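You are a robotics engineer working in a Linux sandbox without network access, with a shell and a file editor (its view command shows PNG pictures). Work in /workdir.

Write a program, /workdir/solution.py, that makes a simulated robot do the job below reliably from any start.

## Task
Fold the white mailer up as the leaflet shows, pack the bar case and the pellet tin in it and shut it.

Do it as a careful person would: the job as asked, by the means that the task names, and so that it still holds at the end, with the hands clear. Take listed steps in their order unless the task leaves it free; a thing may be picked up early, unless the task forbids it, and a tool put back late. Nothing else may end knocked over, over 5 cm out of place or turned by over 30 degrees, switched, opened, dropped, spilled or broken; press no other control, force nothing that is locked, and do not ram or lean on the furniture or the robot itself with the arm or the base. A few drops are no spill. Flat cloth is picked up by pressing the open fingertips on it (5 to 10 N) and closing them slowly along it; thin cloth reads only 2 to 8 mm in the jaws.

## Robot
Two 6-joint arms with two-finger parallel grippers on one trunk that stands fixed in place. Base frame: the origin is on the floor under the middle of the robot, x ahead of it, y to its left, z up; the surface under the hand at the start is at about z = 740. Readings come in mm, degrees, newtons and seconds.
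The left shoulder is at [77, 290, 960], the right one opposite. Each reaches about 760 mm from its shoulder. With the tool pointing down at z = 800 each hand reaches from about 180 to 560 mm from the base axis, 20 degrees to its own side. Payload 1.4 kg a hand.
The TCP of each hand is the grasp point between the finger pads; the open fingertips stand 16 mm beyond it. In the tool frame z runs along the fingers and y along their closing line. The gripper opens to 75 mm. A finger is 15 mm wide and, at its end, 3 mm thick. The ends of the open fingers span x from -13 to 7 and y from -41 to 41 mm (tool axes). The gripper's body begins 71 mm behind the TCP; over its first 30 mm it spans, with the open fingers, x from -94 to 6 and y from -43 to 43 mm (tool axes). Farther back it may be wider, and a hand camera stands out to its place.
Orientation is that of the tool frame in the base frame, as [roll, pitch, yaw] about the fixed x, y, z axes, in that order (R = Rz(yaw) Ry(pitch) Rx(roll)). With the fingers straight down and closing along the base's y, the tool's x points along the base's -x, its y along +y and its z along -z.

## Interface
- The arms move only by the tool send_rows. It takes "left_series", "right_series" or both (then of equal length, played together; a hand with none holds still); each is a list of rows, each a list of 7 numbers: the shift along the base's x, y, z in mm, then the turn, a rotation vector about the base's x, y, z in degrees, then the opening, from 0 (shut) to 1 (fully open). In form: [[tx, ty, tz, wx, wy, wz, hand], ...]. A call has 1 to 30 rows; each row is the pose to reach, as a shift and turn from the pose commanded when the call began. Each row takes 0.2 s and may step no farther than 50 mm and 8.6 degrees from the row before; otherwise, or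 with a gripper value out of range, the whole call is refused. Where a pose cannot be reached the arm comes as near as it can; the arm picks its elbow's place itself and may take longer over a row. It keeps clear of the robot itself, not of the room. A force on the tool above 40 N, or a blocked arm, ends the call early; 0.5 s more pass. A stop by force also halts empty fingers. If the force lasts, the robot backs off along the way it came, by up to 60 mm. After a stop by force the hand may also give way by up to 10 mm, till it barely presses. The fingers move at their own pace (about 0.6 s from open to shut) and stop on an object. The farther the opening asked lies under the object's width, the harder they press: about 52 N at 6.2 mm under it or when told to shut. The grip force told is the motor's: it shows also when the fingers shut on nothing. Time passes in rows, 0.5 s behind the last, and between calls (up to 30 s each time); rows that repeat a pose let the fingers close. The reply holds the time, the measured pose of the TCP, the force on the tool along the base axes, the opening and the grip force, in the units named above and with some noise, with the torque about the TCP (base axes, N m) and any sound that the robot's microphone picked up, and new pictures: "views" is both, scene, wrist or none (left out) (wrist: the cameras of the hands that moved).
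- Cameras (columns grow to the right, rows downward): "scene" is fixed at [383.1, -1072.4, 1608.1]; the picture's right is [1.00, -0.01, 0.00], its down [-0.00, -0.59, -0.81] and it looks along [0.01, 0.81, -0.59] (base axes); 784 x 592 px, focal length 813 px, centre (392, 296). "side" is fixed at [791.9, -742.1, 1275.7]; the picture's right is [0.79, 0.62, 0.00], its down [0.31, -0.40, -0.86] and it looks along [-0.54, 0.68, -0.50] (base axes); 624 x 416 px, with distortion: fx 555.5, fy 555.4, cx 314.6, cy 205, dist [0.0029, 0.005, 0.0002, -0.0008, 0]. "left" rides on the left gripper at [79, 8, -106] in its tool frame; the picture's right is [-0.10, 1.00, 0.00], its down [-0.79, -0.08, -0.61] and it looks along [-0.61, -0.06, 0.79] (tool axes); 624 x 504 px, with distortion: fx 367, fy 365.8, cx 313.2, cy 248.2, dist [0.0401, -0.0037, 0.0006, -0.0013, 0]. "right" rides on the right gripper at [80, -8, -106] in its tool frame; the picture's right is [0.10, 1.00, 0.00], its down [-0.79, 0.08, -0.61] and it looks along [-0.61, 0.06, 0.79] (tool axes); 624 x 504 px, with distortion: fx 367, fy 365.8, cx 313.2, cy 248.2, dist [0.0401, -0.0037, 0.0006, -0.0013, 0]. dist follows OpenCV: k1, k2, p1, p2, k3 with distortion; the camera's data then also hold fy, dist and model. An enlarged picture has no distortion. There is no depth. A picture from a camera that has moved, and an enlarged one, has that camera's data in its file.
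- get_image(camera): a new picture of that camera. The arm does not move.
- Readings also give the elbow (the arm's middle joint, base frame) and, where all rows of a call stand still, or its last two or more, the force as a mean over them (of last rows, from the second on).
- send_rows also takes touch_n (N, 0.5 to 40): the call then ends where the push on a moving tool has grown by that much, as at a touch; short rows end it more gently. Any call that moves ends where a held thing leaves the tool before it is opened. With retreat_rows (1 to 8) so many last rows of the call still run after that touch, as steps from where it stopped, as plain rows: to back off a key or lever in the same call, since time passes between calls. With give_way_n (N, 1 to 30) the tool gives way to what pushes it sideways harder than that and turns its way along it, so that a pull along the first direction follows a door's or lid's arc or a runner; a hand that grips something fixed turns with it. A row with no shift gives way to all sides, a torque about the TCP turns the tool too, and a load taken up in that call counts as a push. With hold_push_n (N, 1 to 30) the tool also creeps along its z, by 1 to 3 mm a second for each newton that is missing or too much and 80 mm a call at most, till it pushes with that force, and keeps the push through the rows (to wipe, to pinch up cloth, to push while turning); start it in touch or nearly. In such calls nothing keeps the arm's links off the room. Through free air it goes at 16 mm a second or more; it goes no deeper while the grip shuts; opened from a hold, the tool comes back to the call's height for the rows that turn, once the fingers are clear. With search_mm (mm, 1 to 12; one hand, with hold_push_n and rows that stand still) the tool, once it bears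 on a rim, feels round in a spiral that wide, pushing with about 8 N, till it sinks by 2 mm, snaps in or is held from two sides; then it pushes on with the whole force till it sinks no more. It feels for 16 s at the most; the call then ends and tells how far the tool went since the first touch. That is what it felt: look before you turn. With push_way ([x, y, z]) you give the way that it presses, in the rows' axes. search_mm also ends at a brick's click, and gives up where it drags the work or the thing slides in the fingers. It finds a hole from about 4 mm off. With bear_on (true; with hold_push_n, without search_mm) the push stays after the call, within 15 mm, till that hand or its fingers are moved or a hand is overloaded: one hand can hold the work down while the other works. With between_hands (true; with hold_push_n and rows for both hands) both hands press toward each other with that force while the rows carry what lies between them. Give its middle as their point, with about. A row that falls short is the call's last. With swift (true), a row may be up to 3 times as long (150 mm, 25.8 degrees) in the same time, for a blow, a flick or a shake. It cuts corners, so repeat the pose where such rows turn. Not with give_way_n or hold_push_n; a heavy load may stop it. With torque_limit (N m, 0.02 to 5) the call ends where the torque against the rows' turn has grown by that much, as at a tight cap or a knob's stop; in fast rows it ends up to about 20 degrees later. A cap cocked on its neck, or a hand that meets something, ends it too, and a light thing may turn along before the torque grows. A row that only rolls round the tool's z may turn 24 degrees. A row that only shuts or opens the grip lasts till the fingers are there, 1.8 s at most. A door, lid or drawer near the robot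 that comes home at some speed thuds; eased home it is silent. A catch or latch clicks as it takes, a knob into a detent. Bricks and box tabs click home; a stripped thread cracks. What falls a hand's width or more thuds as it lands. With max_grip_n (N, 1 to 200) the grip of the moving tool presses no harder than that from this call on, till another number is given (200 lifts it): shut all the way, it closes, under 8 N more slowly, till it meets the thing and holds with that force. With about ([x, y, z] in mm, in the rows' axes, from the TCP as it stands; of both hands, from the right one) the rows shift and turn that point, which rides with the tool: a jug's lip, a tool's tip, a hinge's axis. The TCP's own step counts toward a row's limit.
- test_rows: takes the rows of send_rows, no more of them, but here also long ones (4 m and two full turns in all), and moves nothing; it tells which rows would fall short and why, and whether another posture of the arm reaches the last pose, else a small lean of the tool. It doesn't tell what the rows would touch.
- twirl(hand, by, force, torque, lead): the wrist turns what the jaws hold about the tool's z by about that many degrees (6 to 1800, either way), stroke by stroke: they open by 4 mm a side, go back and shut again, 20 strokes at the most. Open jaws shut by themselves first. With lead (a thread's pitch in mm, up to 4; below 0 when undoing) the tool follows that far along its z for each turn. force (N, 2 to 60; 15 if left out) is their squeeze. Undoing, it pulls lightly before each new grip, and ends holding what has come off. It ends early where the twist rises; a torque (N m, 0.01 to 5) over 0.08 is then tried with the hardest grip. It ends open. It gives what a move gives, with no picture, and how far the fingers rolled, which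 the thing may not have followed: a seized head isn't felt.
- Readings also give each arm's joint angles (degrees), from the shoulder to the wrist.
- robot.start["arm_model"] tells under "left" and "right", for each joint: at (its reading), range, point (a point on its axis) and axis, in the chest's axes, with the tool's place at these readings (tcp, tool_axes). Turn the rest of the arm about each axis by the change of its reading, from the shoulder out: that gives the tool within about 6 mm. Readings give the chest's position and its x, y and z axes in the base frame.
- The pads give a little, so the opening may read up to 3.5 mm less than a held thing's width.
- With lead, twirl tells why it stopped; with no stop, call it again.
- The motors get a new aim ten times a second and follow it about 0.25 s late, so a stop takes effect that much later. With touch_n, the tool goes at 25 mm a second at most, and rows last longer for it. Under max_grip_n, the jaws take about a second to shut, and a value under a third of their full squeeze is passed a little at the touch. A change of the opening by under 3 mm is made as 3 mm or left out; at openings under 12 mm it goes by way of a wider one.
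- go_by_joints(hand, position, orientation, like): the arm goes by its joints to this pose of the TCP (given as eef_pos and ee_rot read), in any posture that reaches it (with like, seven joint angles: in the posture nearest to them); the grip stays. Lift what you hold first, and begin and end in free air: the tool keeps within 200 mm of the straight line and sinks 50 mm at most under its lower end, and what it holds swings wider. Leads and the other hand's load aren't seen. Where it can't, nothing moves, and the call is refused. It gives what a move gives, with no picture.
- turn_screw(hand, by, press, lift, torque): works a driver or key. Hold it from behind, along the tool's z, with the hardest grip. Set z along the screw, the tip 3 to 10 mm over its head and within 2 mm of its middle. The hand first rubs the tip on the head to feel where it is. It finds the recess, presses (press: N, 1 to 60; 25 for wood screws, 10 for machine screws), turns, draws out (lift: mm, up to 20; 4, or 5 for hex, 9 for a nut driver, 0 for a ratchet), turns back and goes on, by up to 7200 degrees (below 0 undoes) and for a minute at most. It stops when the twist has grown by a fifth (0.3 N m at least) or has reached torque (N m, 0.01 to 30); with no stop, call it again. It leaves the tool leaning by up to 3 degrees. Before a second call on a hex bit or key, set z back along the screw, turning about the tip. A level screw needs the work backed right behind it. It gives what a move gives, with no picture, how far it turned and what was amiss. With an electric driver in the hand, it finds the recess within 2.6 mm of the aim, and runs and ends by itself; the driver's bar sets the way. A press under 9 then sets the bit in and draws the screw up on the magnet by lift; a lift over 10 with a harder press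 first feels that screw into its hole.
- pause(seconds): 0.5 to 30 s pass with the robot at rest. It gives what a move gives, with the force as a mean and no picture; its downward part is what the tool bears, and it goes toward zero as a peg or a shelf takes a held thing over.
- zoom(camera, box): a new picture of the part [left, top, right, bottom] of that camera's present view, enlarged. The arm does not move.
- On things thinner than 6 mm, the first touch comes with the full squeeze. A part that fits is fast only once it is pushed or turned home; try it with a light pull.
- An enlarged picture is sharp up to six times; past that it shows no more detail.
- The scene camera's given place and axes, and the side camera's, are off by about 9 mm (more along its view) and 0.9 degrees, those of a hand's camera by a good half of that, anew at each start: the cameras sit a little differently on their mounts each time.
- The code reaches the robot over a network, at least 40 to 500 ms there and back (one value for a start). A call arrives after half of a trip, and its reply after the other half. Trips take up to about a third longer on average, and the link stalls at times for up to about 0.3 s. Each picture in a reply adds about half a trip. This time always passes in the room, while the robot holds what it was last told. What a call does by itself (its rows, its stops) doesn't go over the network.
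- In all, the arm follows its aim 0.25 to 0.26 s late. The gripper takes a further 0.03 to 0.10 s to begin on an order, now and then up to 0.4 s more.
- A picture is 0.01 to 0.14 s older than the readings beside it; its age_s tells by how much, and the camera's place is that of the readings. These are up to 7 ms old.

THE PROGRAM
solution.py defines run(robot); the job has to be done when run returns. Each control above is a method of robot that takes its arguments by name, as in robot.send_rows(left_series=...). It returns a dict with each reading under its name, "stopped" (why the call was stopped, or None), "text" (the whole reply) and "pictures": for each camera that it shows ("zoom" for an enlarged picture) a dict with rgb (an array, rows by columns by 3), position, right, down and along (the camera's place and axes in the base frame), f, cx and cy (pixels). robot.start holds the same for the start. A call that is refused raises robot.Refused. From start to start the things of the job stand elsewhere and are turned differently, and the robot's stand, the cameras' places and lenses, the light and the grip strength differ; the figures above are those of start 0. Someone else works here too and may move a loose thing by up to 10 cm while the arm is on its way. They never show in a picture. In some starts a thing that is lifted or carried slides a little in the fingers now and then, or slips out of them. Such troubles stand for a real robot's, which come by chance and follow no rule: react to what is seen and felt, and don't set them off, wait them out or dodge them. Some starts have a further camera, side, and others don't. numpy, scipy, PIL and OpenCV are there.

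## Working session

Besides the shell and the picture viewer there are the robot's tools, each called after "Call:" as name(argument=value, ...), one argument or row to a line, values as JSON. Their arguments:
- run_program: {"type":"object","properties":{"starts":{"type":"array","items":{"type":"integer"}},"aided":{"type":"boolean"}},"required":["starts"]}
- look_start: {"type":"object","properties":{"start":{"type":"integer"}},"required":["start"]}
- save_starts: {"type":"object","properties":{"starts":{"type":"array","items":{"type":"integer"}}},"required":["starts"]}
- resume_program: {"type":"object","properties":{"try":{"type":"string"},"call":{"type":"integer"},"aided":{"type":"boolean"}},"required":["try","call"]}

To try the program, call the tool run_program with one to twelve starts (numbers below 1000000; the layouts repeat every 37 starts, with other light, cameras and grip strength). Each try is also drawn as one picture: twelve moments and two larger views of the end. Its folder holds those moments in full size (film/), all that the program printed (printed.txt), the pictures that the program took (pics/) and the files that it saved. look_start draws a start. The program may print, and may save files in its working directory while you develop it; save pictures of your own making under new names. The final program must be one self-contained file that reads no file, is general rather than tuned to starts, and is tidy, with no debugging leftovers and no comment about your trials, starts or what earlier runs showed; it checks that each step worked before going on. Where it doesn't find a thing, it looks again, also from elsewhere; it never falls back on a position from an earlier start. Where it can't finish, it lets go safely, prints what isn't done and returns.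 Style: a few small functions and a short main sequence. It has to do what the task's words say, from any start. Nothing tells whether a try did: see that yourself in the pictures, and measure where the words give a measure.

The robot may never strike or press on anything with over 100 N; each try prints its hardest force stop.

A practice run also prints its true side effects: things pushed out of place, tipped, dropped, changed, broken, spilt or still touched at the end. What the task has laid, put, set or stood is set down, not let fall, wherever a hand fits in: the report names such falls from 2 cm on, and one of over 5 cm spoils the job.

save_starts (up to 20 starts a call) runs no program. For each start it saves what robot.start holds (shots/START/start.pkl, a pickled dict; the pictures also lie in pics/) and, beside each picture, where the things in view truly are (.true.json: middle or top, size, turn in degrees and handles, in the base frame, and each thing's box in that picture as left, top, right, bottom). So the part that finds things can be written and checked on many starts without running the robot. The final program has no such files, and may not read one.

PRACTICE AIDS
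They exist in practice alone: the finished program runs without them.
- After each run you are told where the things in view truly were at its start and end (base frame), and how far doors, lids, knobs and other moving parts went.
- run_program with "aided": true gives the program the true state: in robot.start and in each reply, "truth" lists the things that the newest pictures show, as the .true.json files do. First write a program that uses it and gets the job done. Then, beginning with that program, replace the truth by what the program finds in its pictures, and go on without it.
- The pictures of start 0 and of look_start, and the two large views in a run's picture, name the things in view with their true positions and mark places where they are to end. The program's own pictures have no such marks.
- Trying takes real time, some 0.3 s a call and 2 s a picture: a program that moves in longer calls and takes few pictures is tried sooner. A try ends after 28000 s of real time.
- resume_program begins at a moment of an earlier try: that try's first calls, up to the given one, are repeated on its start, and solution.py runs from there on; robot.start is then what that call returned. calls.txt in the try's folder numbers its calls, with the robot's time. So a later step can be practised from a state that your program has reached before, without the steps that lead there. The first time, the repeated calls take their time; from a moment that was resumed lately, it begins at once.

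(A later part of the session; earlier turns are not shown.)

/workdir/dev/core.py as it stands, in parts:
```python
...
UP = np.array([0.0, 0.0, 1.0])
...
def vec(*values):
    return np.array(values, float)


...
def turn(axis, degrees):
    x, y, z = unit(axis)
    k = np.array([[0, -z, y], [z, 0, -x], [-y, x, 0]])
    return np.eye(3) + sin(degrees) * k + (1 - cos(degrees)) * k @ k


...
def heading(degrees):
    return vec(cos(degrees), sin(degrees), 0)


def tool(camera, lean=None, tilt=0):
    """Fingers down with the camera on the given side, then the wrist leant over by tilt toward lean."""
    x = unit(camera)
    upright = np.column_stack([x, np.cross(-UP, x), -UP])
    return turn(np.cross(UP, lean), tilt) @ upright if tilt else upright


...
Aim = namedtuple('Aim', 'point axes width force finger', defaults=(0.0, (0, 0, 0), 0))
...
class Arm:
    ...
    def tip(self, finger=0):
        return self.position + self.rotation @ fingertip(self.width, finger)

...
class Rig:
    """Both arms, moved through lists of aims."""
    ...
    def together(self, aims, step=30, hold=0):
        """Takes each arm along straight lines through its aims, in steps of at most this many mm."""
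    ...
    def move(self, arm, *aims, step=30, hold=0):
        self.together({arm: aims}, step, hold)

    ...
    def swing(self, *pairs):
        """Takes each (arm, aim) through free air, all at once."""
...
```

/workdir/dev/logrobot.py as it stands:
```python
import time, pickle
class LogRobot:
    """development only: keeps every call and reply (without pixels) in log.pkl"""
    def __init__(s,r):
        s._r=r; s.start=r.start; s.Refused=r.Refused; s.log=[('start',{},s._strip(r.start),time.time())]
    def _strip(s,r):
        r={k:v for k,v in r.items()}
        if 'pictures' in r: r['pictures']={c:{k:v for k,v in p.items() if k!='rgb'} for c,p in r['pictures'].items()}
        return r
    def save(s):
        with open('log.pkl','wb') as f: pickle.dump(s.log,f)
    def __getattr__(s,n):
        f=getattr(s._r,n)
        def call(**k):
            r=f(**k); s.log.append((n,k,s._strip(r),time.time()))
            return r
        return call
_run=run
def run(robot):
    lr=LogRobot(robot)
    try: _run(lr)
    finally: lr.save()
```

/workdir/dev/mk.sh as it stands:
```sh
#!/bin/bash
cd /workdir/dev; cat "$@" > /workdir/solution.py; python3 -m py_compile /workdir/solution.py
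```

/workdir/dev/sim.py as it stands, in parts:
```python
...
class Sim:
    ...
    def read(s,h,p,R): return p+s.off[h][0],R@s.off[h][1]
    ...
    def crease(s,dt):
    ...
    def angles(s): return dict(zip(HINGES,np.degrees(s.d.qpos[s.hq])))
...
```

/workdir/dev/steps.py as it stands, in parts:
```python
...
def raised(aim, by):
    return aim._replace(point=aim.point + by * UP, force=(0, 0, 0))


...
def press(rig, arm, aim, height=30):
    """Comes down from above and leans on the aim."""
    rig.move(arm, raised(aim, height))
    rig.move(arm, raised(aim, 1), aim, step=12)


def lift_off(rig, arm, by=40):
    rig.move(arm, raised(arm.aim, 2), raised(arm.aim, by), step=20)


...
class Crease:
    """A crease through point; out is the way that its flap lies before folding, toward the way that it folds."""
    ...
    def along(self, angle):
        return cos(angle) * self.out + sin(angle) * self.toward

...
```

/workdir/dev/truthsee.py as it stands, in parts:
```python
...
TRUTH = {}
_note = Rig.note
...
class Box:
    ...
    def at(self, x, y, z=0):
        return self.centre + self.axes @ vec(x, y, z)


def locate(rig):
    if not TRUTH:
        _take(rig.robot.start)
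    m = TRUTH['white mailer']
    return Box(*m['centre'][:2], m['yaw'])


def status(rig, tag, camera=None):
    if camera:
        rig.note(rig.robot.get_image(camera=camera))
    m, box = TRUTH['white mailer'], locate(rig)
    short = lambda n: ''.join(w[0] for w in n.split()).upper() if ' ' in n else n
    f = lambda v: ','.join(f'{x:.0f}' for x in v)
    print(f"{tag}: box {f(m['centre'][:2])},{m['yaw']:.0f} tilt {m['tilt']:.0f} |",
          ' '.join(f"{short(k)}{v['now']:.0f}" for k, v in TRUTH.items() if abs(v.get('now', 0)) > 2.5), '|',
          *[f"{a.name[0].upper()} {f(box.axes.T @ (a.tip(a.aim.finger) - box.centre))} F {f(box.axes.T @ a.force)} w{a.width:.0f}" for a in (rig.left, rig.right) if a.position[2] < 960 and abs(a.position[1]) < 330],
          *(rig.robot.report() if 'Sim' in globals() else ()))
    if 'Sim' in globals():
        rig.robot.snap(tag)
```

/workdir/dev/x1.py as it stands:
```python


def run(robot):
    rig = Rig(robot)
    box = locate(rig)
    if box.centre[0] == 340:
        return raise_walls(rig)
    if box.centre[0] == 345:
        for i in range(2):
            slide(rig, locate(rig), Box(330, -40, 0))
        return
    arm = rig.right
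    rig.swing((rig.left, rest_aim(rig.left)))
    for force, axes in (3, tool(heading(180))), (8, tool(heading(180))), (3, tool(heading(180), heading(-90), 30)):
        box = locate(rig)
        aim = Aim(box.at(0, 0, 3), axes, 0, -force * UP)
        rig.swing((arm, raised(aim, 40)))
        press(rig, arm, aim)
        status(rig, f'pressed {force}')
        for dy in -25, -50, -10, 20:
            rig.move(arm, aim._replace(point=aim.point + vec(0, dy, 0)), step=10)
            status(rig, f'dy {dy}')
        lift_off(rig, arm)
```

View /workdir/start0/pics/000_scene.png

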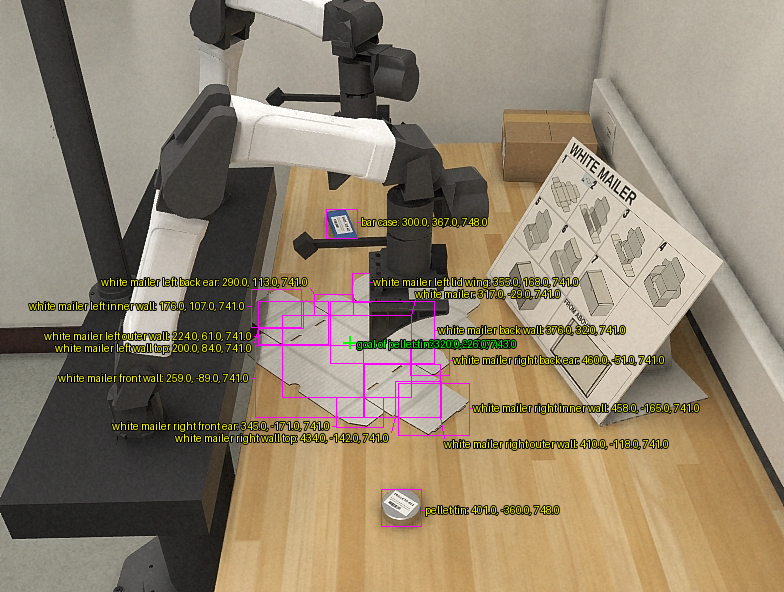

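```bash
cd /workdir/dev; ./mk.sh core.py truthsee.py steps.py x1.py logrobot.py; cat t2.py; cat base.py | head -90; cat top.py
```

```text
import sys,time
from sim import *
exec(''.join(open(f).read() for f in('core.py','truthsee.py','steps.py')))
np.set_printoptions(precision=2,suppress=True,linewidth=200)
s=Sim(box=(330,-40,0)); rig=Rig(s)
ck=s.check
def check():
    if 11.3<s.d.time<13.6:
        o=[]
        for i,c in enumerate(s.d.contact):
            n=s.m.geom(c.geom1).name+'/'+s.m.geom(c.geom2).name
            if 'left finger' in n:
                f=np.zeros(6); mujoco.mj_contactForce(s.m,s.d,i,f); o.append((n[-22:],c.pos[1:]*1000-(-40,740),c.frame[:3].copy(),f[:3],c.friction[0]))
        print(round(s.d.time,1),{k:round(v) for k,v in s.angles().items() if abs(v)>1},*[' '.join(map(str,x)) for x in o],sep='\n  ')
    if s.d.time>13.6: sys.exit()
s.check=check
raise_walls(rig)
import time, pickle
import numpy as np
import cv2
from scipy.spatial.transform import Rotation as Rot
np.set_printoptions(precision=1, suppress=True, linewidth=200)
A=lambda *a: np.array(a,float)
def unit(v):
    v=np.asarray(v,float); return v/np.linalg.norm(v)
def rot(axis,deg): return Rot.from_rotvec(unit(axis)*np.radians(deg)).as_matrix()
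def rotvec(R): return np.degrees(Rot.from_matrix(R).as_rotvec())
def frame(z,x):
    z=unit(z); x=np.asarray(x,float); x=unit(x-z*(x@z)); return np.column_stack([x,np.cross(z,x),z])
DOWN=frame([0,0,-1],[-1,0,0])
class Rig:
    def __init__(s,robot,cmd=None):
        s.r=robot; s.last=robot.start; s.cmd={}; s.n=0
        for h in('left','right'):
            p,R=s.pose(h); s.cmd[h]=[p,R,s.last[h+'_gripper_width']/75]
        if cmd: s.cmd=cmd
        s.truth={}; s.take(robot.start)
    def take(s,r):
        if 'left_eef_pos' in r: s.last=r
        t=r.get('truth')
        if t:
            for x in (t['things'] if isinstance(t,dict) else t): s.truth[x['name'].replace('white mailer ','')]=x
        return r
    def pose(s,h):
        return np.array(s.last[h+'_eef_pos'],float),Rot.from_euler('xyz',s.last[h+'_ee_rot'],degrees=True).as_matrix()
    def go(s,views='none',step=40,turn=8,n=1,hold=0,kw={},**paths):
        """paths: hand=[(p,R,g),...] waypoints (None keeps); both hands have equally many"""
        seq={h:[] for h in paths}; cur={h:list(s.cmd[h]) for h in paths}
        for i in range(len(next(iter(paths.values())))):
            tgt={h:[c if v is None else v for v,c in zip(paths[h][i],cur[h])] for h in paths}
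            k=n
            for h in paths:
                k=max(k,int(np.ceil(np.linalg.norm(tgt[h][0]-cur[h][0])/step)),int(np.ceil(np.linalg.norm(rotvec(tgt[h][1]@cur[h][1].T))/turn)))
            for h in paths:
                w=rotvec(tgt[h][1]@cur[h][1].T)
                for j in range(1,k+1):
                    f=j/k
                    seq[h].append([cur[h][0]+f*(tgt[h][0]-cur[h][0]),Rot.from_rotvec(np.radians(w*f)).as_matrix()@cur[h][1],cur[h][2]+f*(tgt[h][2]-cur[h][2])])
                cur[h]=tgt[h]
        for h in paths: seq[h]+= [seq[h][-1]]*hold
        N=len(next(iter(seq.values())))
        i=0
        while i<N:
            j=min(N,i+30)
            while any(np.linalg.norm(rotvec(x[1]@s.cmd[h][1].T))>170 for h in paths for x in seq[h][i:j]): j-=1
            args={h+'_series':[[*map(float,p-s.cmd[h][0]),*map(float,rotvec(R@s.cmd[h][1].T)),float(np.clip(g,0,1))] for p,R,g in seq[h][i:j]] for h in paths}
            if j==N and views!='none': args['views']=views
            r=s.take(s.r.send_rows(**args,**kw)); s.n+=1
            for h in paths: s.cmd[h]=list(seq[h][j-1])
            if r['stopped']:
                print('STOP',r['stopped'])
                for h in paths:
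                    p,R=s.pose(h); s.cmd[h]=[p,R,s.cmd[h][2]]
                return r
            i=j
        return r
    def err(s,h):
        p,R=s.pose(h); return f"{h} t={s.last['clock']:.0f} p={p} dp={p-s.cmd[h][0]} dR={rotvec(R@s.cmd[h][1].T)} F={np.array(s.last[h+'_ft_force'])} w={s.last[h+'_gripper_width']} q={np.array(s.last[h+'_joint angles'])[[0,1,3,4,5,6]]}"
    def angles(s):
        return {k:v['now'] for k,v in s.truth.items() if 'now' in v and abs(v['now'])>1}
def project(cam,P):
    d=np.atleast_2d(P)-cam['position']; x=d@cam['right']/(d@cam['along']); y=d@cam['down']/(d@cam['along'])
    if 'dist' in cam and cam['dist'] is not None:
        k1,k2,p1,p2,k3=cam['dist']; r2=x*x+y*y; f=1+k1*r2+k2*r2*r2+k3*r2**3
        x,y=x*f+2*p1*x*y+p2*(r2+2*x*x),y*f+p1*(r2+2*y*y)+2*p2*x*y
    return np.column_stack([cam['f']*x+cam['cx'],cam.get('fy',cam['f'])*y+cam['cy']])
def zoom_at(g,camera,P,mm):
    cam=g.r.start['pictures'][camera] if 'pictures' in g.r.start and camera in g.r.start['pictures'] else g.cams[camera]
    u,v=project(cam,P)[0]; w=mm*cam['f']/((P-cam['position'])@cam['along'])/2; H,W=cam['rgb'].shape[:2]; h=w*H/W
    u=np.clip(u,w,W-w); v=np.clip(v,h,H-h)
    return g.take(g.r.zoom(camera=camera,box=[int(u-w),int(v-h),int(u+w),int(v+h)]))
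def box_frame(g):
    m=g.truth['white mailer']; a=np.radians(m['yaw']); c=np.array(m['centre']); c[2]=740
    R=rot([0,0,1],m['yaw'])
    return c,R
def tip_pose(P,R,finger=0,g=0):
    """TCP place that puts the end of a finger (+1/-1: side along tool y, 0: middle) at P"""
    return P-R@A(0,finger*(37.5*g+1.5),16)
import sys,json
from base import *
def topview(cam,s=3.0,z=740,x0=50,x1=950,y0=-600,y1=600):
    Y,X=np.meshgrid(np.arange(y1,y0,-s),np.arange(x1,x0,-s))
    cam={k:np.array(v) if isinstance(v,list) else v for k,v in cam.items()}
    uv=project(cam,np.stack([X,Y,0*X+z],-1).reshape(-1,3)).reshape(*X.shape,2).astype(np.float32)
    return cv2.remap(np.ascontiguousarray(cam['rgb']),uv[...,0],uv[...,1],cv2.INTER_LINEAR)
if __name__=='__main__':
    ims=[]
    for n in range(37):
        st=pickle.load(open(f'../shots/{n}/start.pkl','rb')); s=4
        im=topview(st['pictures']['scene'],s)
        for x in(200,400,600): cv2.line(im,(0,int((950-x)/s)),(999,int((950-x)/s)),(0,0,255),1)
        cv2.line(im,(150,0),(150,999),(0,0,255),1); cv2.putText(im,str(n),(3,18),0,.7,(255,0,0),2); ims.append(im)
    ims+=[ims[0]*0]*5
    cv2.imwrite('/tmp/m.png',np.vstack([np.hstack(ims[i*6:i*6+6]) for i in range(7)])[...,::-1])
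```

Call:
run_program(
  starts=[31,24,13],
  aided=true,
)

```text
start 31: the program crashed; ended at 19 s after 9 calls; force stops 0; side effects: sample mailer is still touched; picture: runs/014_start31/film.png
truly, at the start (base frame, mm): white mailer middle [340.0, -176.0, 741.0], turned -5.0 degrees; bar case middle [277.0, 290.0, 748.0], turned 70.0 degrees; white mailer inside top [340.0, -172.0, 743.0], turned -5.0 degrees; pellet tin middle [487.0, -362.0, 748.0], turned -113.0 degrees; white mailer front wall middle [333.0, -260.0, 741.0], turned to 0.0 degrees (shut 90.0, open 0.0); white mailer left front ear middle [215.0, -249.0, 741.0], turned to -0.0 degrees (shut 90.0, open 0.0); white mailer left outer wall middle [211.0, -165.0, 741.0], turned to -0.0 degrees (shut 90.0, open 0.0); white mailer left wall top middle [178.0, -162.0, 741.0], turned to -0.0 degrees (shut 90.0, open 0.0); white mailer left inner wall middle [144.0, -160.0, 741.0], turned to -0.0 degrees (shut 90.0, open 0.0); white mailer right front ear middle [451.0, -269.0, 741.0], turned to -0.0 degrees (shut 90.0, open 0.0); white mailer left back ear middle [229.0, -83.0, 741.0], turned to 0.0 degrees (shut 90.0, open 0.0); white mailer back wall middle [347.0, -92.0, 741.0], turned to -0.0 degrees (shut 90.0, open 0.0); white mailer right outer wall middle [468.0, -187.0, 741.0], turned to -0.0 degrees (shut 90.0, open 0.0); white mailer right wall top middle [502.0, -190.0, 741.0], turned to 0.0 degrees (shut 90.0, open 0.0); white mailer right back ear middle [465.0, -103.0, 741.0], turned to 0.0 degrees (shut 90.0, open 0.0); white mailer right inner wall middle [535.0, -193.0, 741.0], turned to 0.0 degrees (shut 90.0, open 0.0)
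truly, at the end (base frame, mm): white mailer middle [340.0, -176.0, 741.0], turned -5.0 degrees; bar case middle [277.0, 290.0, 748.0], turned 70.0 degrees; white mailer inside top [340.0, -172.0, 743.0], turned -5.0 degrees; pellet tin middle [487.0, -362.0, 748.0], turned -113.0 degrees; white mailer back wall middle [347.0, -92.0, 742.0], turned to 0.1 degrees (shut 90.0, open 0.0); white mailer front wall middle [333.0, -260.0, 742.0], turned to 0.0 degrees (shut 90.0, open 0.0); white mailer left outer wall middle [211.0, -165.0, 741.0], turned to 0.0 degrees (shut 90.0, open 0.0); white mailer right outer wall middle [468.0, -187.0, 741.0], turned to 0.0 degrees (shut 90.0, open 0.0); white mailer left back ear middle [229.0, -83.0, 742.0], turned to 0.0 degrees (shut 90.0, open 0.0); white mailer right back ear middle [465.0, -103.0, 742.0], turned to 0.0 degrees (shut 90.0, open 0.0); white mailer left front ear middle [215.0, -249.0, 742.0], turned to -0.0 degrees (shut 90.0, open 0.0); white mailer tuck flap middle [361.0, 70.0, 742.0], turned to 1.1 degrees (shut 90.0, open 0.0); white mailer right front ear middle [451.0, -269.0, 742.0], turned to 0.0 degrees (shut 90.0, open 0.0); white mailer lid middle [354.0, -9.0, 742.0], turned to -0.2 degrees (shut 90.0, open 0.0); white mailer left wall top middle [178.0, -162.0, 741.0], turned to -0.0 degrees (shut 90.0, open 0.0); white mailer right wall top middle [502.0, -190.0, 741.0], turned to -0.0 degrees (shut 90.0, open 0.0)
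truly, parts that move: white mailer front wall turns from 90 (shut) to 0 (open) degrees: 0 at the start, 0 to 0 on the way, 0 at the end; white mailer left front ear turns from 90 (shut) to 0 (open) degrees: -0 at the start, -0 to -0 on the way, -0 at the end; white mailer left outer wall turns from 90 (shut) to 0 (open) degrees: -0 at the start, -0 to -0 on the way, 0 at the end; white mailer left wall top turns from 90 (shut) to 0 (open) degrees: -0 at the start, -0 to -0 on the way, -0 at the end; white mailer left inner wall turns from 90 (shut) to 0 (open) degrees: -0 at the start, -0 to -0 on the way, -0 at the end; white mailer right front ear turns from 90 (shut) to 0 (open) degrees: -0 at the start, -0 to -0 on the way, 0 at the end; white mailer left back ear turns from 90 (shut) to 0 (open) degrees: 0 at the start, 0 to 0 on the way, 0 at the end; white mailer back wall turns from 90 (shut) to 0 (open) degrees: -0 at the start, -0 to 0.1 on the way, 0.1 at the end
down: box 340,-176,-5 tilt 0 |  | L 0,283,1 F 1,-0,-6 w75 R -2,18,-4 F -0,3,-9 w0
pushed: box 340,-176,-5 tilt 0 |  | L -1,274,1 F 1,-4,-2 w75 R -3,18,-4 F -0,3,-11 w0
carried: box 340,-176,-5 tilt 0 |  | L 1,222,117 F 1,-1,-1 w75 R -3,18,-4 F -1,2,-10 w0
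Traceback (most recent call last):
  File "solution.py", line 436, in run
    try: _run(lr)
         ~~~~^^^^
  File "solution.py", line 399, in run
    return raise_walls(rig)
  File "solution.py", line 340, in raise_walls
    status(rig, 'gap', 'left')
    ~~~~~~^^^^^^^^^^^^^^^^^^^^
  File "solution.py", line 246, in status
    rig.note(rig.robot.get_image(camera=camera))
    ~~~~~~~~^^^^^^^^^^^^^^^^^^^^^^^^^^^^^^^^^^^^
  File "solution.py", line 221, in note
    return _note(self, reply)
  File "solution.py", line 151, in note
    self.left.read(reply)
    ~~~~~~~~~~~~~~^^^^^^^
  File "solution.py", line 85, in read
    self.position = vec(*reply[self.name + '_eef_pos'])
                         ~~~~~^^^^^^^^^^^^^^^^^^^^^^^^
KeyError: 'left_eef_pos'

start 24: the program ran to its end; ended at 16 s after 8 calls; force stops 0; side effects: none; picture: runs/014_start24/film.png
truly, at the start (base frame, mm): white mailer middle [345.0, -67.0, 741.0], turned -90.0 degrees; bar case middle [478.0, 192.0, 748.0], turned -89.0 degrees; white mailer inside top [349.0, -66.0, 743.0], turned -90.0 degrees; pellet tin middle [399.0, -358.0, 748.0], turned -109.0 degrees; white mailer left front ear middle [261.0, 51.0, 741.0], turned to -0.0 degrees (shut 90.0, open 0.0); white mailer right inner wall middle [347.0, -263.0, 741.0], turned to 0.0 degrees (shut 90.0, open 0.0); white mailer right wall top middle [346.0, -229.0, 741.0], turned to 0.0 degrees (shut 90.0, open 0.0); white mailer right outer wall middle [346.0, -196.0, 741.0], turned to -0.0 degrees (shut 90.0, open 0.0); white mailer left outer wall middle [344.0, 62.0, 741.0], turned to -0.0 degrees (shut 90.0, open 0.0); white mailer left wall top middle [344.0, 96.0, 741.0], turned to 0.0 degrees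 (shut 90.0, open 0.0); white mailer right back ear middle [429.0, -185.0, 741.0], turned to 0.0 degrees (shut 90.0, open 0.0); white mailer left inner wall middle [343.0, 130.0, 741.0], turned to 0.0 degrees (shut 90.0, open 0.0); white mailer front wall middle [261.0, -67.0, 741.0], turned to 0.0 degrees (shut 90.0, open 0.0); white mailer right front ear middle [263.0, -186.0, 741.0], turned to -0.0 degrees (shut 90.0, open 0.0); white mailer right lid wing middle [514.0, -175.0, 741.0], turned to 0.0 degrees (shut 90.0, open 0.0); white mailer left back ear middle [427.0, 53.0, 741.0], turned to 0.0 degrees (shut 90.0, open 0.0)
truly, at the end (base frame, mm): white mailer middle [324.0, -33.0, 742.0], turned -65.0 degrees; bar case middle [474.0, 231.0, 748.0], turned -95.0 degrees; white mailer inside top [328.0, -32.0, 743.0], turned -65.0 degrees; pellet tin middle [399.0, -358.0, 748.0], turned -109.0 degrees; white mailer right outer wall middle [379.0, -150.0, 741.0], turned to -0.0 degrees (shut 90.0, open 0.0); white mailer left front ear middle [199.0, 39.0, 742.0], turned to 0.0 degrees (shut 90.0, open 0.0); white mailer right wall top middle [393.0, -181.0, 742.0], turned to 0.0 degrees (shut 90.0, open 0.0); white mailer left wall top middle [255.0, 114.0, 742.0], turned to 0.0 degrees (shut 90.0, open 0.0); white mailer left outer wall middle [270.0, 84.0, 741.0], turned to -0.0 degrees (shut 90.0, open 0.0); white mailer right back ear middle [450.0, -106.0, 742.0], turned to 0.0 degrees (shut 90.0, open 0.0); white mailer left inner wall middle [241.0, 144.0, 742.0], turned to -0.0 degrees (shut 90.0, open 0.0); white mailer right inner wall middle [407.0, -211.0, 742.0], turned to -0.0 degrees (shut 90.0, open 0.0); white mailer right front ear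 middle [299.0, -176.0, 742.0], turned to 0.0 degrees (shut 90.0, open 0.0); white mailer back wall middle [401.0, 3.0, 742.0], turned to -0.0 degrees (shut 90.0, open 0.0); white mailer left back ear middle [349.0, 109.0, 742.0], turned to 0.0 degrees (shut 90.0, open 0.0); white mailer right lid wing middle [522.0, -61.0, 742.0], turned to 0.0 degrees (shut 90.0, open 0.0)
truly, parts that move: white mailer left front ear turns from 90 (shut) to 0 (open) degrees: -0 at the start, -0 to -0 on the way, 0 at the end; white mailer right inner wall turns from 90 (shut) to 0 (open) degrees: 0 at the start, 0 to 0 on the way, -0 at the end; white mailer right wall top turns from 90 (shut) to 0 (open) degrees: 0 at the start, 0 to 0 on the way, 0 at the end; white mailer right outer wall turns from 90 (shut) to 0 (open) degrees: -0 at the start, -0 to -0 on the way, -0 at the end; white mailer left outer wall turns from 90 (shut) to 0 (open) degrees: -0 at the start, -0 to -0 on the way, -0 at the end; white mailer left wall top turns from 90 (shut) to 0 (open) degrees: 0 at the start, 0 to 0 on the way, 0 at the end; white mailer right back ear turns from 90 (shut) to 0 (open) degrees: 0 at the start, 0 to 0 on the way, 0 at the end; white mailer left inner wall turns from 90 (shut) to 0 (open) degrees: 0 at the start, 0 to 0 on the way, -0 at the end
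pressed: box 345,-67,-90 tilt 0 |  | L -134,-2,2 F 1,-0,-3 w0 R 135,-2,2 F -0,0,1 w0
slid: box 334,-42,-75 tilt 0 |  | L -131,-83,3 F -0,-1,-2 w0 R 106,32,2 F -1,2,-1 w0
pressed: box 334,-42,-75 tilt 0 |  | L -134,1,2 F -1,-0,-3 w0 R 134,-1,2 F -0,1,-2 w0
slid: box 324,-33,-65 tilt 0 |  | L -134,-56,3 F -1,-1,-3 w0 R 121,19,2 F -1,2,-2 w0

start 13: the program ran to its end; ended at 33 s after 25 calls; force stops 0; side effects: none; picture: runs/014_start13/film.png
truly, at the start (base frame, mm): white mailer middle [324.0, 10.0, 741.0], turned -97.0 degrees; bar case middle [430.0, 322.0, 748.0], turned -153.0 degrees; white mailer inside top [328.0, 10.0, 743.0], turned -97.0 degrees; pellet tin middle [478.0, -222.0, 748.0], turned -60.0 degrees; white mailer right front ear middle [226.0, -97.0, 741.0], turned to -0.0 degrees (shut 90.0, open 0.0); white mailer right outer wall middle [308.0, -118.0, 741.0], turned to -0.0 degrees (shut 90.0, open 0.0); white mailer right wall top middle [304.0, -151.0, 741.0], turned to 0.0 degrees (shut 90.0, open 0.0); white mailer front wall middle [240.0, 21.0, 741.0], turned to 0.0 degrees (shut 90.0, open 0.0); white mailer right inner wall middle [299.0, -184.0, 741.0], turned to 0.0 degrees (shut 90.0, open 0.0); white mailer right back ear middle [391.0, -118.0, 741.0], turned to 0.0 degrees (shut 90.0, open 0.0); white mailer back wall middle [408.0, 0.0, 741.0], turned to -0.0 degrees (shut 90.0, open 0.0); white mailer left front ear middle [256.0, 138.0, 741.0], turned to -0.0 degrees (shut 90.0, open 0.0); white mailer right lid wing middle [477.0, -119.0, 741.0], turned to 0.0 degrees (shut 90.0, open 0.0); white mailer left outer wall middle [339.0, 138.0, 741.0], turned to -0.0 degrees (shut 90.0, open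 0.0); white mailer lid middle [490.0, -10.0, 741.0], turned to -0.0 degrees (shut 90.0, open 0.0); white mailer left back ear middle [421.0, 118.0, 741.0], turned to 0.0 degrees (shut 90.0, open 0.0)
truly, at the end (base frame, mm): white mailer middle [317.0, 25.0, 742.0], turned -97.0 degrees; bar case middle [430.0, 322.0, 748.0], turned -153.0 degrees; white mailer inside top [321.0, 25.0, 743.0], turned -97.0 degrees; pellet tin middle [478.0, -222.0, 748.0], turned -60.0 degrees; white mailer back wall middle [401.0, 14.0, 741.0], turned to -0.0 degrees (shut 90.0, open 0.0); white mailer front wall middle [233.0, 36.0, 742.0], turned to 0.0 degrees (shut 90.0, open 0.0); white mailer right outer wall middle [300.0, -103.0, 742.0], turned to 0.0 degrees (shut 90.0, open 0.0); white mailer left outer wall middle [333.0, 153.0, 742.0], turned to 0.0 degrees (shut 90.0, open 0.0); white mailer right back ear middle [384.0, -103.0, 742.0], turned to 0.0 degrees (shut 90.0, open 0.0); white mailer right front ear middle [219.0, -82.0, 742.0], turned to 0.0 degrees (shut 90.0, open 0.0); white mailer left back ear middle [414.0, 132.0, 742.0], turned to 0.0 degrees (shut 90.0, open 0.0); white mailer left front ear middle [250.0, 154.0, 742.0], turned to 0.0 degrees (shut 90.0, open 0.0); white mailer right wall top middle [296.0, -136.0, 742.0], turned to 0.0 degrees (shut 90.0, open 0.0); white mailer left wall top middle [338.0, 187.0, 742.0], turned to 0.0 degrees (shut 90.0, open 0.0); white mailer lid middle [483.0, 4.0, 741.0], turned to 0.0 degrees (shut 90.0, open 0.0); white mailer right inner wall middle [292.0, -169.0, 742.0], turned to 0.0 degrees (shut 90.0, open 0.0)
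truly, parts that move: white mailer right front ear turns from 90 (shut) to 0 (open) degrees: -0 at the start, -0 to -0 on the way, 0 at the end; white mailer right outer wall turns from 90 (shut) to 0 (open) degrees: -0 at the start, -0 to -0 on the way, 0 at the end; white mailer right wall top turns from 90 (shut) to 0 (open) degrees: 0 at the start, 0 to 0 on the way, 0 at the end; white mailer front wall turns from 90 (shut) to 0 (open) degrees: 0 at the start, 0 to 0 on the way, 0 at the end; white mailer right inner wall turns from 90 (shut) to 0 (open) degrees: 0 at the start, 0 to 0 on the way, 0 at the end; white mailer right back ear turns from 90 (shut) to 0 (open) degrees: 0 at the start, 0 to 0 on the way, 0 at the end; white mailer back wall turns from 90 (shut) to 0 (open) degrees: -0 at the start, -0 to -0 on the way, -0 at the end; white mailer left front ear turns from 90 (shut) to 0 (open) degrees: -0 at the start, -0 to -0 on the way, 0 at the end
pressed 3: box 324,10,-97 tilt 0 |  | L -279,-18,189 F -0,0,0 w75 R -0,3,4 F 0,-0,-5 w0
dy -25: box 324,5,-97 tilt 0 |  | L -284,-18,189 F -1,-1,0 w75 R 5,6,5 F 3,-1,-2 w0
dy -50: box 323,-7,-96 tilt 0 |  | L -297,-14,189 F 1,0,-0 w75 R 19,8,4 F 1,-2,-2 w0
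dy -10: box 321,0,-96 tilt 0 |  | L -290,-11,189 F 0,-1,0 w75 R 10,3,5 F -3,1,-2 w0
dy 20: box 319,14,-97 tilt 0 |  | L -276,-12,189 F 1,-1,0 w75 R -2,3,5 F -2,-0,-4 w0
pressed 8: box 319,15,-97 tilt 0 |  | L -275,-12,189 F -0,0,-0 w75 R -0,0,4 F -1,1,-10 w0
dy -25: box 320,13,-97 tilt 0 |  | L -277,-14,189 F 0,-1,-1 w75 R 2,2,4 F 4,-0,-4 w0
dy -50: box 323,-3,-96 tilt 0 |  | L -293,-13,189 F -0,-1,-0 w75 R 8,3,3 F 3,-0,-6 w0
dy -10: box 323,-4,-96 tilt 0 |  | L -294,-13,189 F -0,-1,-0 w75 R 4,0,4 F -4,0,-9 w0
dy 20: box 320,6,-97 tilt 0 |  | L -284,-14,189 F -0,-1,0 w75 R 1,-0,4 F -5,-1,-9 w0
pressed 3: box 318,11,-97 tilt 0 |  | L -279,-12,189 F 0,-0,-1 w75 R 1,-2,3 F -0,0,-4 w0
dy -25: box 319,0,-96 tilt 0 |  | L -290,-9,189 F 0,-0,0 w75 R 8,1,3 F 0,-0,-3 w0
dy -50: box 318,-14,-95 tilt 0 |  | L -304,-4,189 F 0,-0,-0 w75 R 19,3,3 F 1,-0,-2 w0
dy -10: box 318,4,-96 tilt 0 |  | L -286,-8,189 F 0,0,-1 w75 R 9,2,3 F -1,1,-1 w0
dy 20: box 317,25,-97 tilt 0 |  | L -265,-9,189 F 0,0,1 w75 R 2,3,4 F -1,1,-2 w0
```

```bash
cd /workdir/dev; python3 - <<'E'
import re
s=open('truthsee.py').read()
s=s.replace("    return _note(self, reply)\n","    return _note(self, reply) if 'left_eef_pos' in reply else reply\n")
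s=s.replace("f = lambda v: ','.join(f'{x:.0f}' for x in v)","f = lambda v: ','.join(f'{x:.0f}' for x in v)")
open('truthsee.py','w').write(s)
E
cat > x1.py <<'E'


def carry_test(rig, arm, crease, length, axes, thrust, lift, angles, step):
    finger = 1 if axes[:, 1] @ crease.out > 0 else -1
    aim = Aim(crease.point + (length + 9) * crease.out - 1.5 * UP, axes, 75, -3 * UP, finger)
    press(rig, arm, aim)
    level = arm.tip(finger)[2] - crease.point[2]
    edge = lambda angle, force: aim._replace(point=crease.point + level * UP + length * crease.along(angle), force=force)
    rig.move(arm, edge(0, -thrust * crease.out - 3 * UP), step=8)
    status(rig, f'pushed {thrust}')
    arc = lambda a: edge(a, -thrust * crease.along(a) + lift * min(1, a / 15) * crease.along(a + 90))
    for a in angles:
        rig.move(arm, arc(a), step=step)
        status(rig, f'  carried {a}')
    top = angles[-1]
    rig.move(arm, edge(top, (0, 0, 0)), aim._replace(point=edge(top, 0).point + 20 * crease.along(top), force=(0, 0, 0)), step=15)
    status(rig, 'free')


def corner_slide(rig, box, goal):
    spots = [vec(-151, 60, 0), vec(151, -60, 0)]
    spots.sort(key=lambda spot: -box.at(*spot)[1])
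    hands = list(zip((rig.left, rig.right), spots))

    def aim(arm, spot, share, gap=0, squeeze=3):
        axes = turn(UP, box.yaw + share * (goal.yaw - box.yaw))
        centre = (1 - share) * box.centre + share * goal.centre
        out = axes @ (np.sign(spot) * (0.8, 0.6, 0))
        return Aim(centre + axes @ spot + gap * out, tool(heading(110 * arm.side)), 0, -3.5 * UP - squeeze * out)

    rig.swing(*[(arm, raised(aim(arm, spot, 0, 16), 45)) for arm, spot in hands])
    rig.together({arm: [raised(aim(arm, spot, 0, 16), 1), aim(arm, spot, 0, 16, 0)] for arm, spot in hands}, step=15)
    status(rig, 'down')
    rig.together({arm: [aim(arm, spot, 0, 0, 5)] for arm, spot in hands}, step=10)
    status(rig, 'squeezed')
    for shares in np.linspace(0, 1, 13)[1:].reshape(3, 4):
        rig.together({arm: [aim(arm, spot, s) for s in shares] for arm, spot in hands}, step=15)
        status(rig, 'slid')
    rig.together({arm: [aim(arm, spot, 1, 12, 0), raised(aim(arm, spot, 1, 12), 45)] for arm, spot in hands}, step=20)
    status(rig, 'off')


def run(robot):
    rig = Rig(robot)
    box, left, right = locate(rig), rig.left, rig.right
    if box.centre[0] == 345:
        return corner_slide(rig, box, Box(370, -40, -20))
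    from_back = lambda tilt: tool(-box.x, box.y, tilt)
    from_front = lambda tilt: tool(-box.x, -box.y, tilt)
    back, front = Crease(box.at(0, 54, 1.5), box.y), Crease(box.at(35, -54, 1.5), -box.y)
    hold = Aim(box.at(0, 25, 3), from_front(30), 0, -18 * UP + 3 * box.y)
    rig.swing((right, raised(hold, 50)), (left, Aim(box.at(0, 282, 50), from_back(17), 75, finger=1)))
    status(rig, 'above', 'scene')
    press(rig, right, hold)
    for thrust in 8, 12:
        carry_test(rig, left, back, 220, from_back(17), thrust, 1.2, (0.5, 2, 5, 10), 4)
    lift_off(rig, right, 60)
    box = locate(rig)
    front = Crease(box.at(35, -54, 1.5), -box.y)
    hold = Aim(box.at(20, 25, 3), from_back(30), 0, -22 * UP - 3 * box.y)
    rig.swing((right, Aim(box.at(35, -125, 50), from_front(17), 75, finger=-1)), (left, raised(hold, 60)))
    status(rig, 'above', 'scene')
    press(rig, left, hold)
    carry_test(rig, right, front, 61, from_front(17), 14, 3.9, (2, 7, 15, 25, 35, 45), 3)
    lift_off(rig, left, 60)
    status(rig, 'end', 'scene')
E
./mk.sh core.py truthsee.py steps.py x1.py logrobot.py; cat > t3.py <<'E'
import sys,time
from sim import *
exec(''.join(open(f).read() for f in('core.py','truthsee.py','steps.py','x1.py')))
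for b in (340,-176,-5),(345,-67,-90):
    TRUTH.clear(); s=Sim(box=b,mu=.5,muf=.6); run(s)
E
python3 t3.py | cut -c1-150 | tail -32
```

```text
above: box 340,-176,-5 tilt 0 |  | L -0,283,50 F -2,1,-1 w75 R -2,22,51 F -1,1,1 w0
pushed 8: box 340,-176,-5 tilt 0 |  | L 0,276,1 F 4,-11,-3 w75 R 1,23,4 F -1,4,-19 w0
  carried 0.5: box 340,-176,-5 tilt 0 |  | L 0,276,1 F 2,-10,1 w75 R 1,23,4 F -1,4,-19 w0
  carried 2: box 340,-176,-5 tilt 0 |  | L 0,276,5 F 1,-10,2 w75 R 1,23,4 F -1,4,-19 w0
  carried 5: box 340,-176,-5 tilt 0 | lid3 | L 0,275,17 F 1,-10,1 w75 R 1,23,4 F -1,4,-19 w0
  carried 10: box 340,-176,-5 tilt 0 | BW4 lid6 TF3 | L 0,273,36 F 1,-10,1 w75 R 1,23,4 F -1,4,-19 w0
free: box 340,-176,-5 tilt 0 |  | L 2,289,41 F -4,2,1 w75 R 1,23,4 F -1,4,-19 w0
pushed 12: box 340,-176,-5 tilt 0 |  | L 1,276,1 F 4,-15,-3 w76 R 1,23,4 F -1,4,-19 w0
  carried 0.5: box 340,-176,-5 tilt 0 |  | L 1,276,1 F 2,-14,1 w76 R 1,23,4 F -1,4,-20 w0
  carried 2: box 340,-176,-5 tilt 0 |  | L 1,276,5 F 1,-14,2 w76 R 1,22,4 F -1,4,-20 w0
  carried 5: box 340,-176,-5 tilt 0 | lid3 | L 1,275,17 F 1,-14,1 w76 R 1,22,4 F -1,4,-20 w0
  carried 10: box 340,-177,-5 tilt 0 | BW3 lid7 TF4 | L 1,273,36 F 1,-13,0 w76 R 1,23,4 F -1,4,-20 w0
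free: box 340,-177,-5 tilt 0 |  | L 2,290,41 F -4,2,1 w75 R 1,23,4 F -1,4,-20 w0
above: box 340,-177,-5 tilt 0 |  | L 19,24,64 F 6,-4,0 w0 R 35,-123,51 F 4,-1,-0 w75
pushed 14: box 340,-177,-5 tilt 0 |  | L 17,25,4 F 5,-6,-23 w0 R 35,-115,1 F -2,15,-3 w76
  carried 2: box 340,-176,-5 tilt 0 |  | L 17,24,4 F 5,-6,-23 w0 R 36,-116,1 F -2,15,2 w76
  carried 7: box 340,-176,-5 tilt 0 | FW4 | L 17,25,4 F 4,-6,-23 w0 R 36,-116,5 F -1,15,2 w76
  carried 15: box 340,-176,-5 tilt 0 | FW11 | L 17,25,4 F 4,-6,-23 w0 R 36,-115,13 F 1,16,3 w76
  carried 25: box 340,-176,-5 tilt 0 | FW19 | L 17,25,4 F 4,-5,-23 w0 R 36,-113,21 F 1,16,1 w76
  carried 35: box 340,-176,-5 tilt 0 | FW28 | L 17,25,4 F 4,-5,-23 w0 R 36,-109,29 F 1,15,-1 w76
  carried 45: box 340,-176,-5 tilt 0 | FW35 | L 17,25,4 F 3,-5,-23 w0 R 36,-105,36 F 1,15,-2 w76
free: box 340,-176,-5 tilt 0 | FW15 | L 17,25,4 F 3,-5,-23 w0 R 34,-110,56 F 1,-1,2 w75
end: box 340,-176,-5 tilt 0 | FW15 | L 20,23,63 F 2,-1,0 w0 R 34,-110,56 F 1,-1,2 w75
down: box 345,-67,-90 tilt 0 |  | L -162,67,0 F -2,-1,-4 w0 R 165,-70,0 F -1,-1,-3 w0
squeezed: box 348,-65,-89 tilt 0 |  | L -151,60,0 F 3,-7,-4 w0 R 148,-60,0 F -7,5,-4 w0
slid: box 352,-61,-71 tilt 0 |  | L -148,58,1 F -1,-5,-3 w0 R 147,-61,1 F -1,7,-6 w0
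slid: box 351,-64,-52 tilt 0 |  | L -148,60,1 F -3,-4,-2 w0 R 139,-37,3 F 0,8,-7 w0
slid: box 355,-77,-34 tilt 0 |  | L -148,59,0 F 1,-3,-2 w0 R 135,3,3 F 3,9,-6 w0
off: box 359,-79,-33 tilt 0 |  | L -183,70,44 F 1,-2,1 w0 R 159,12,45 F 2,2,0 w0
```

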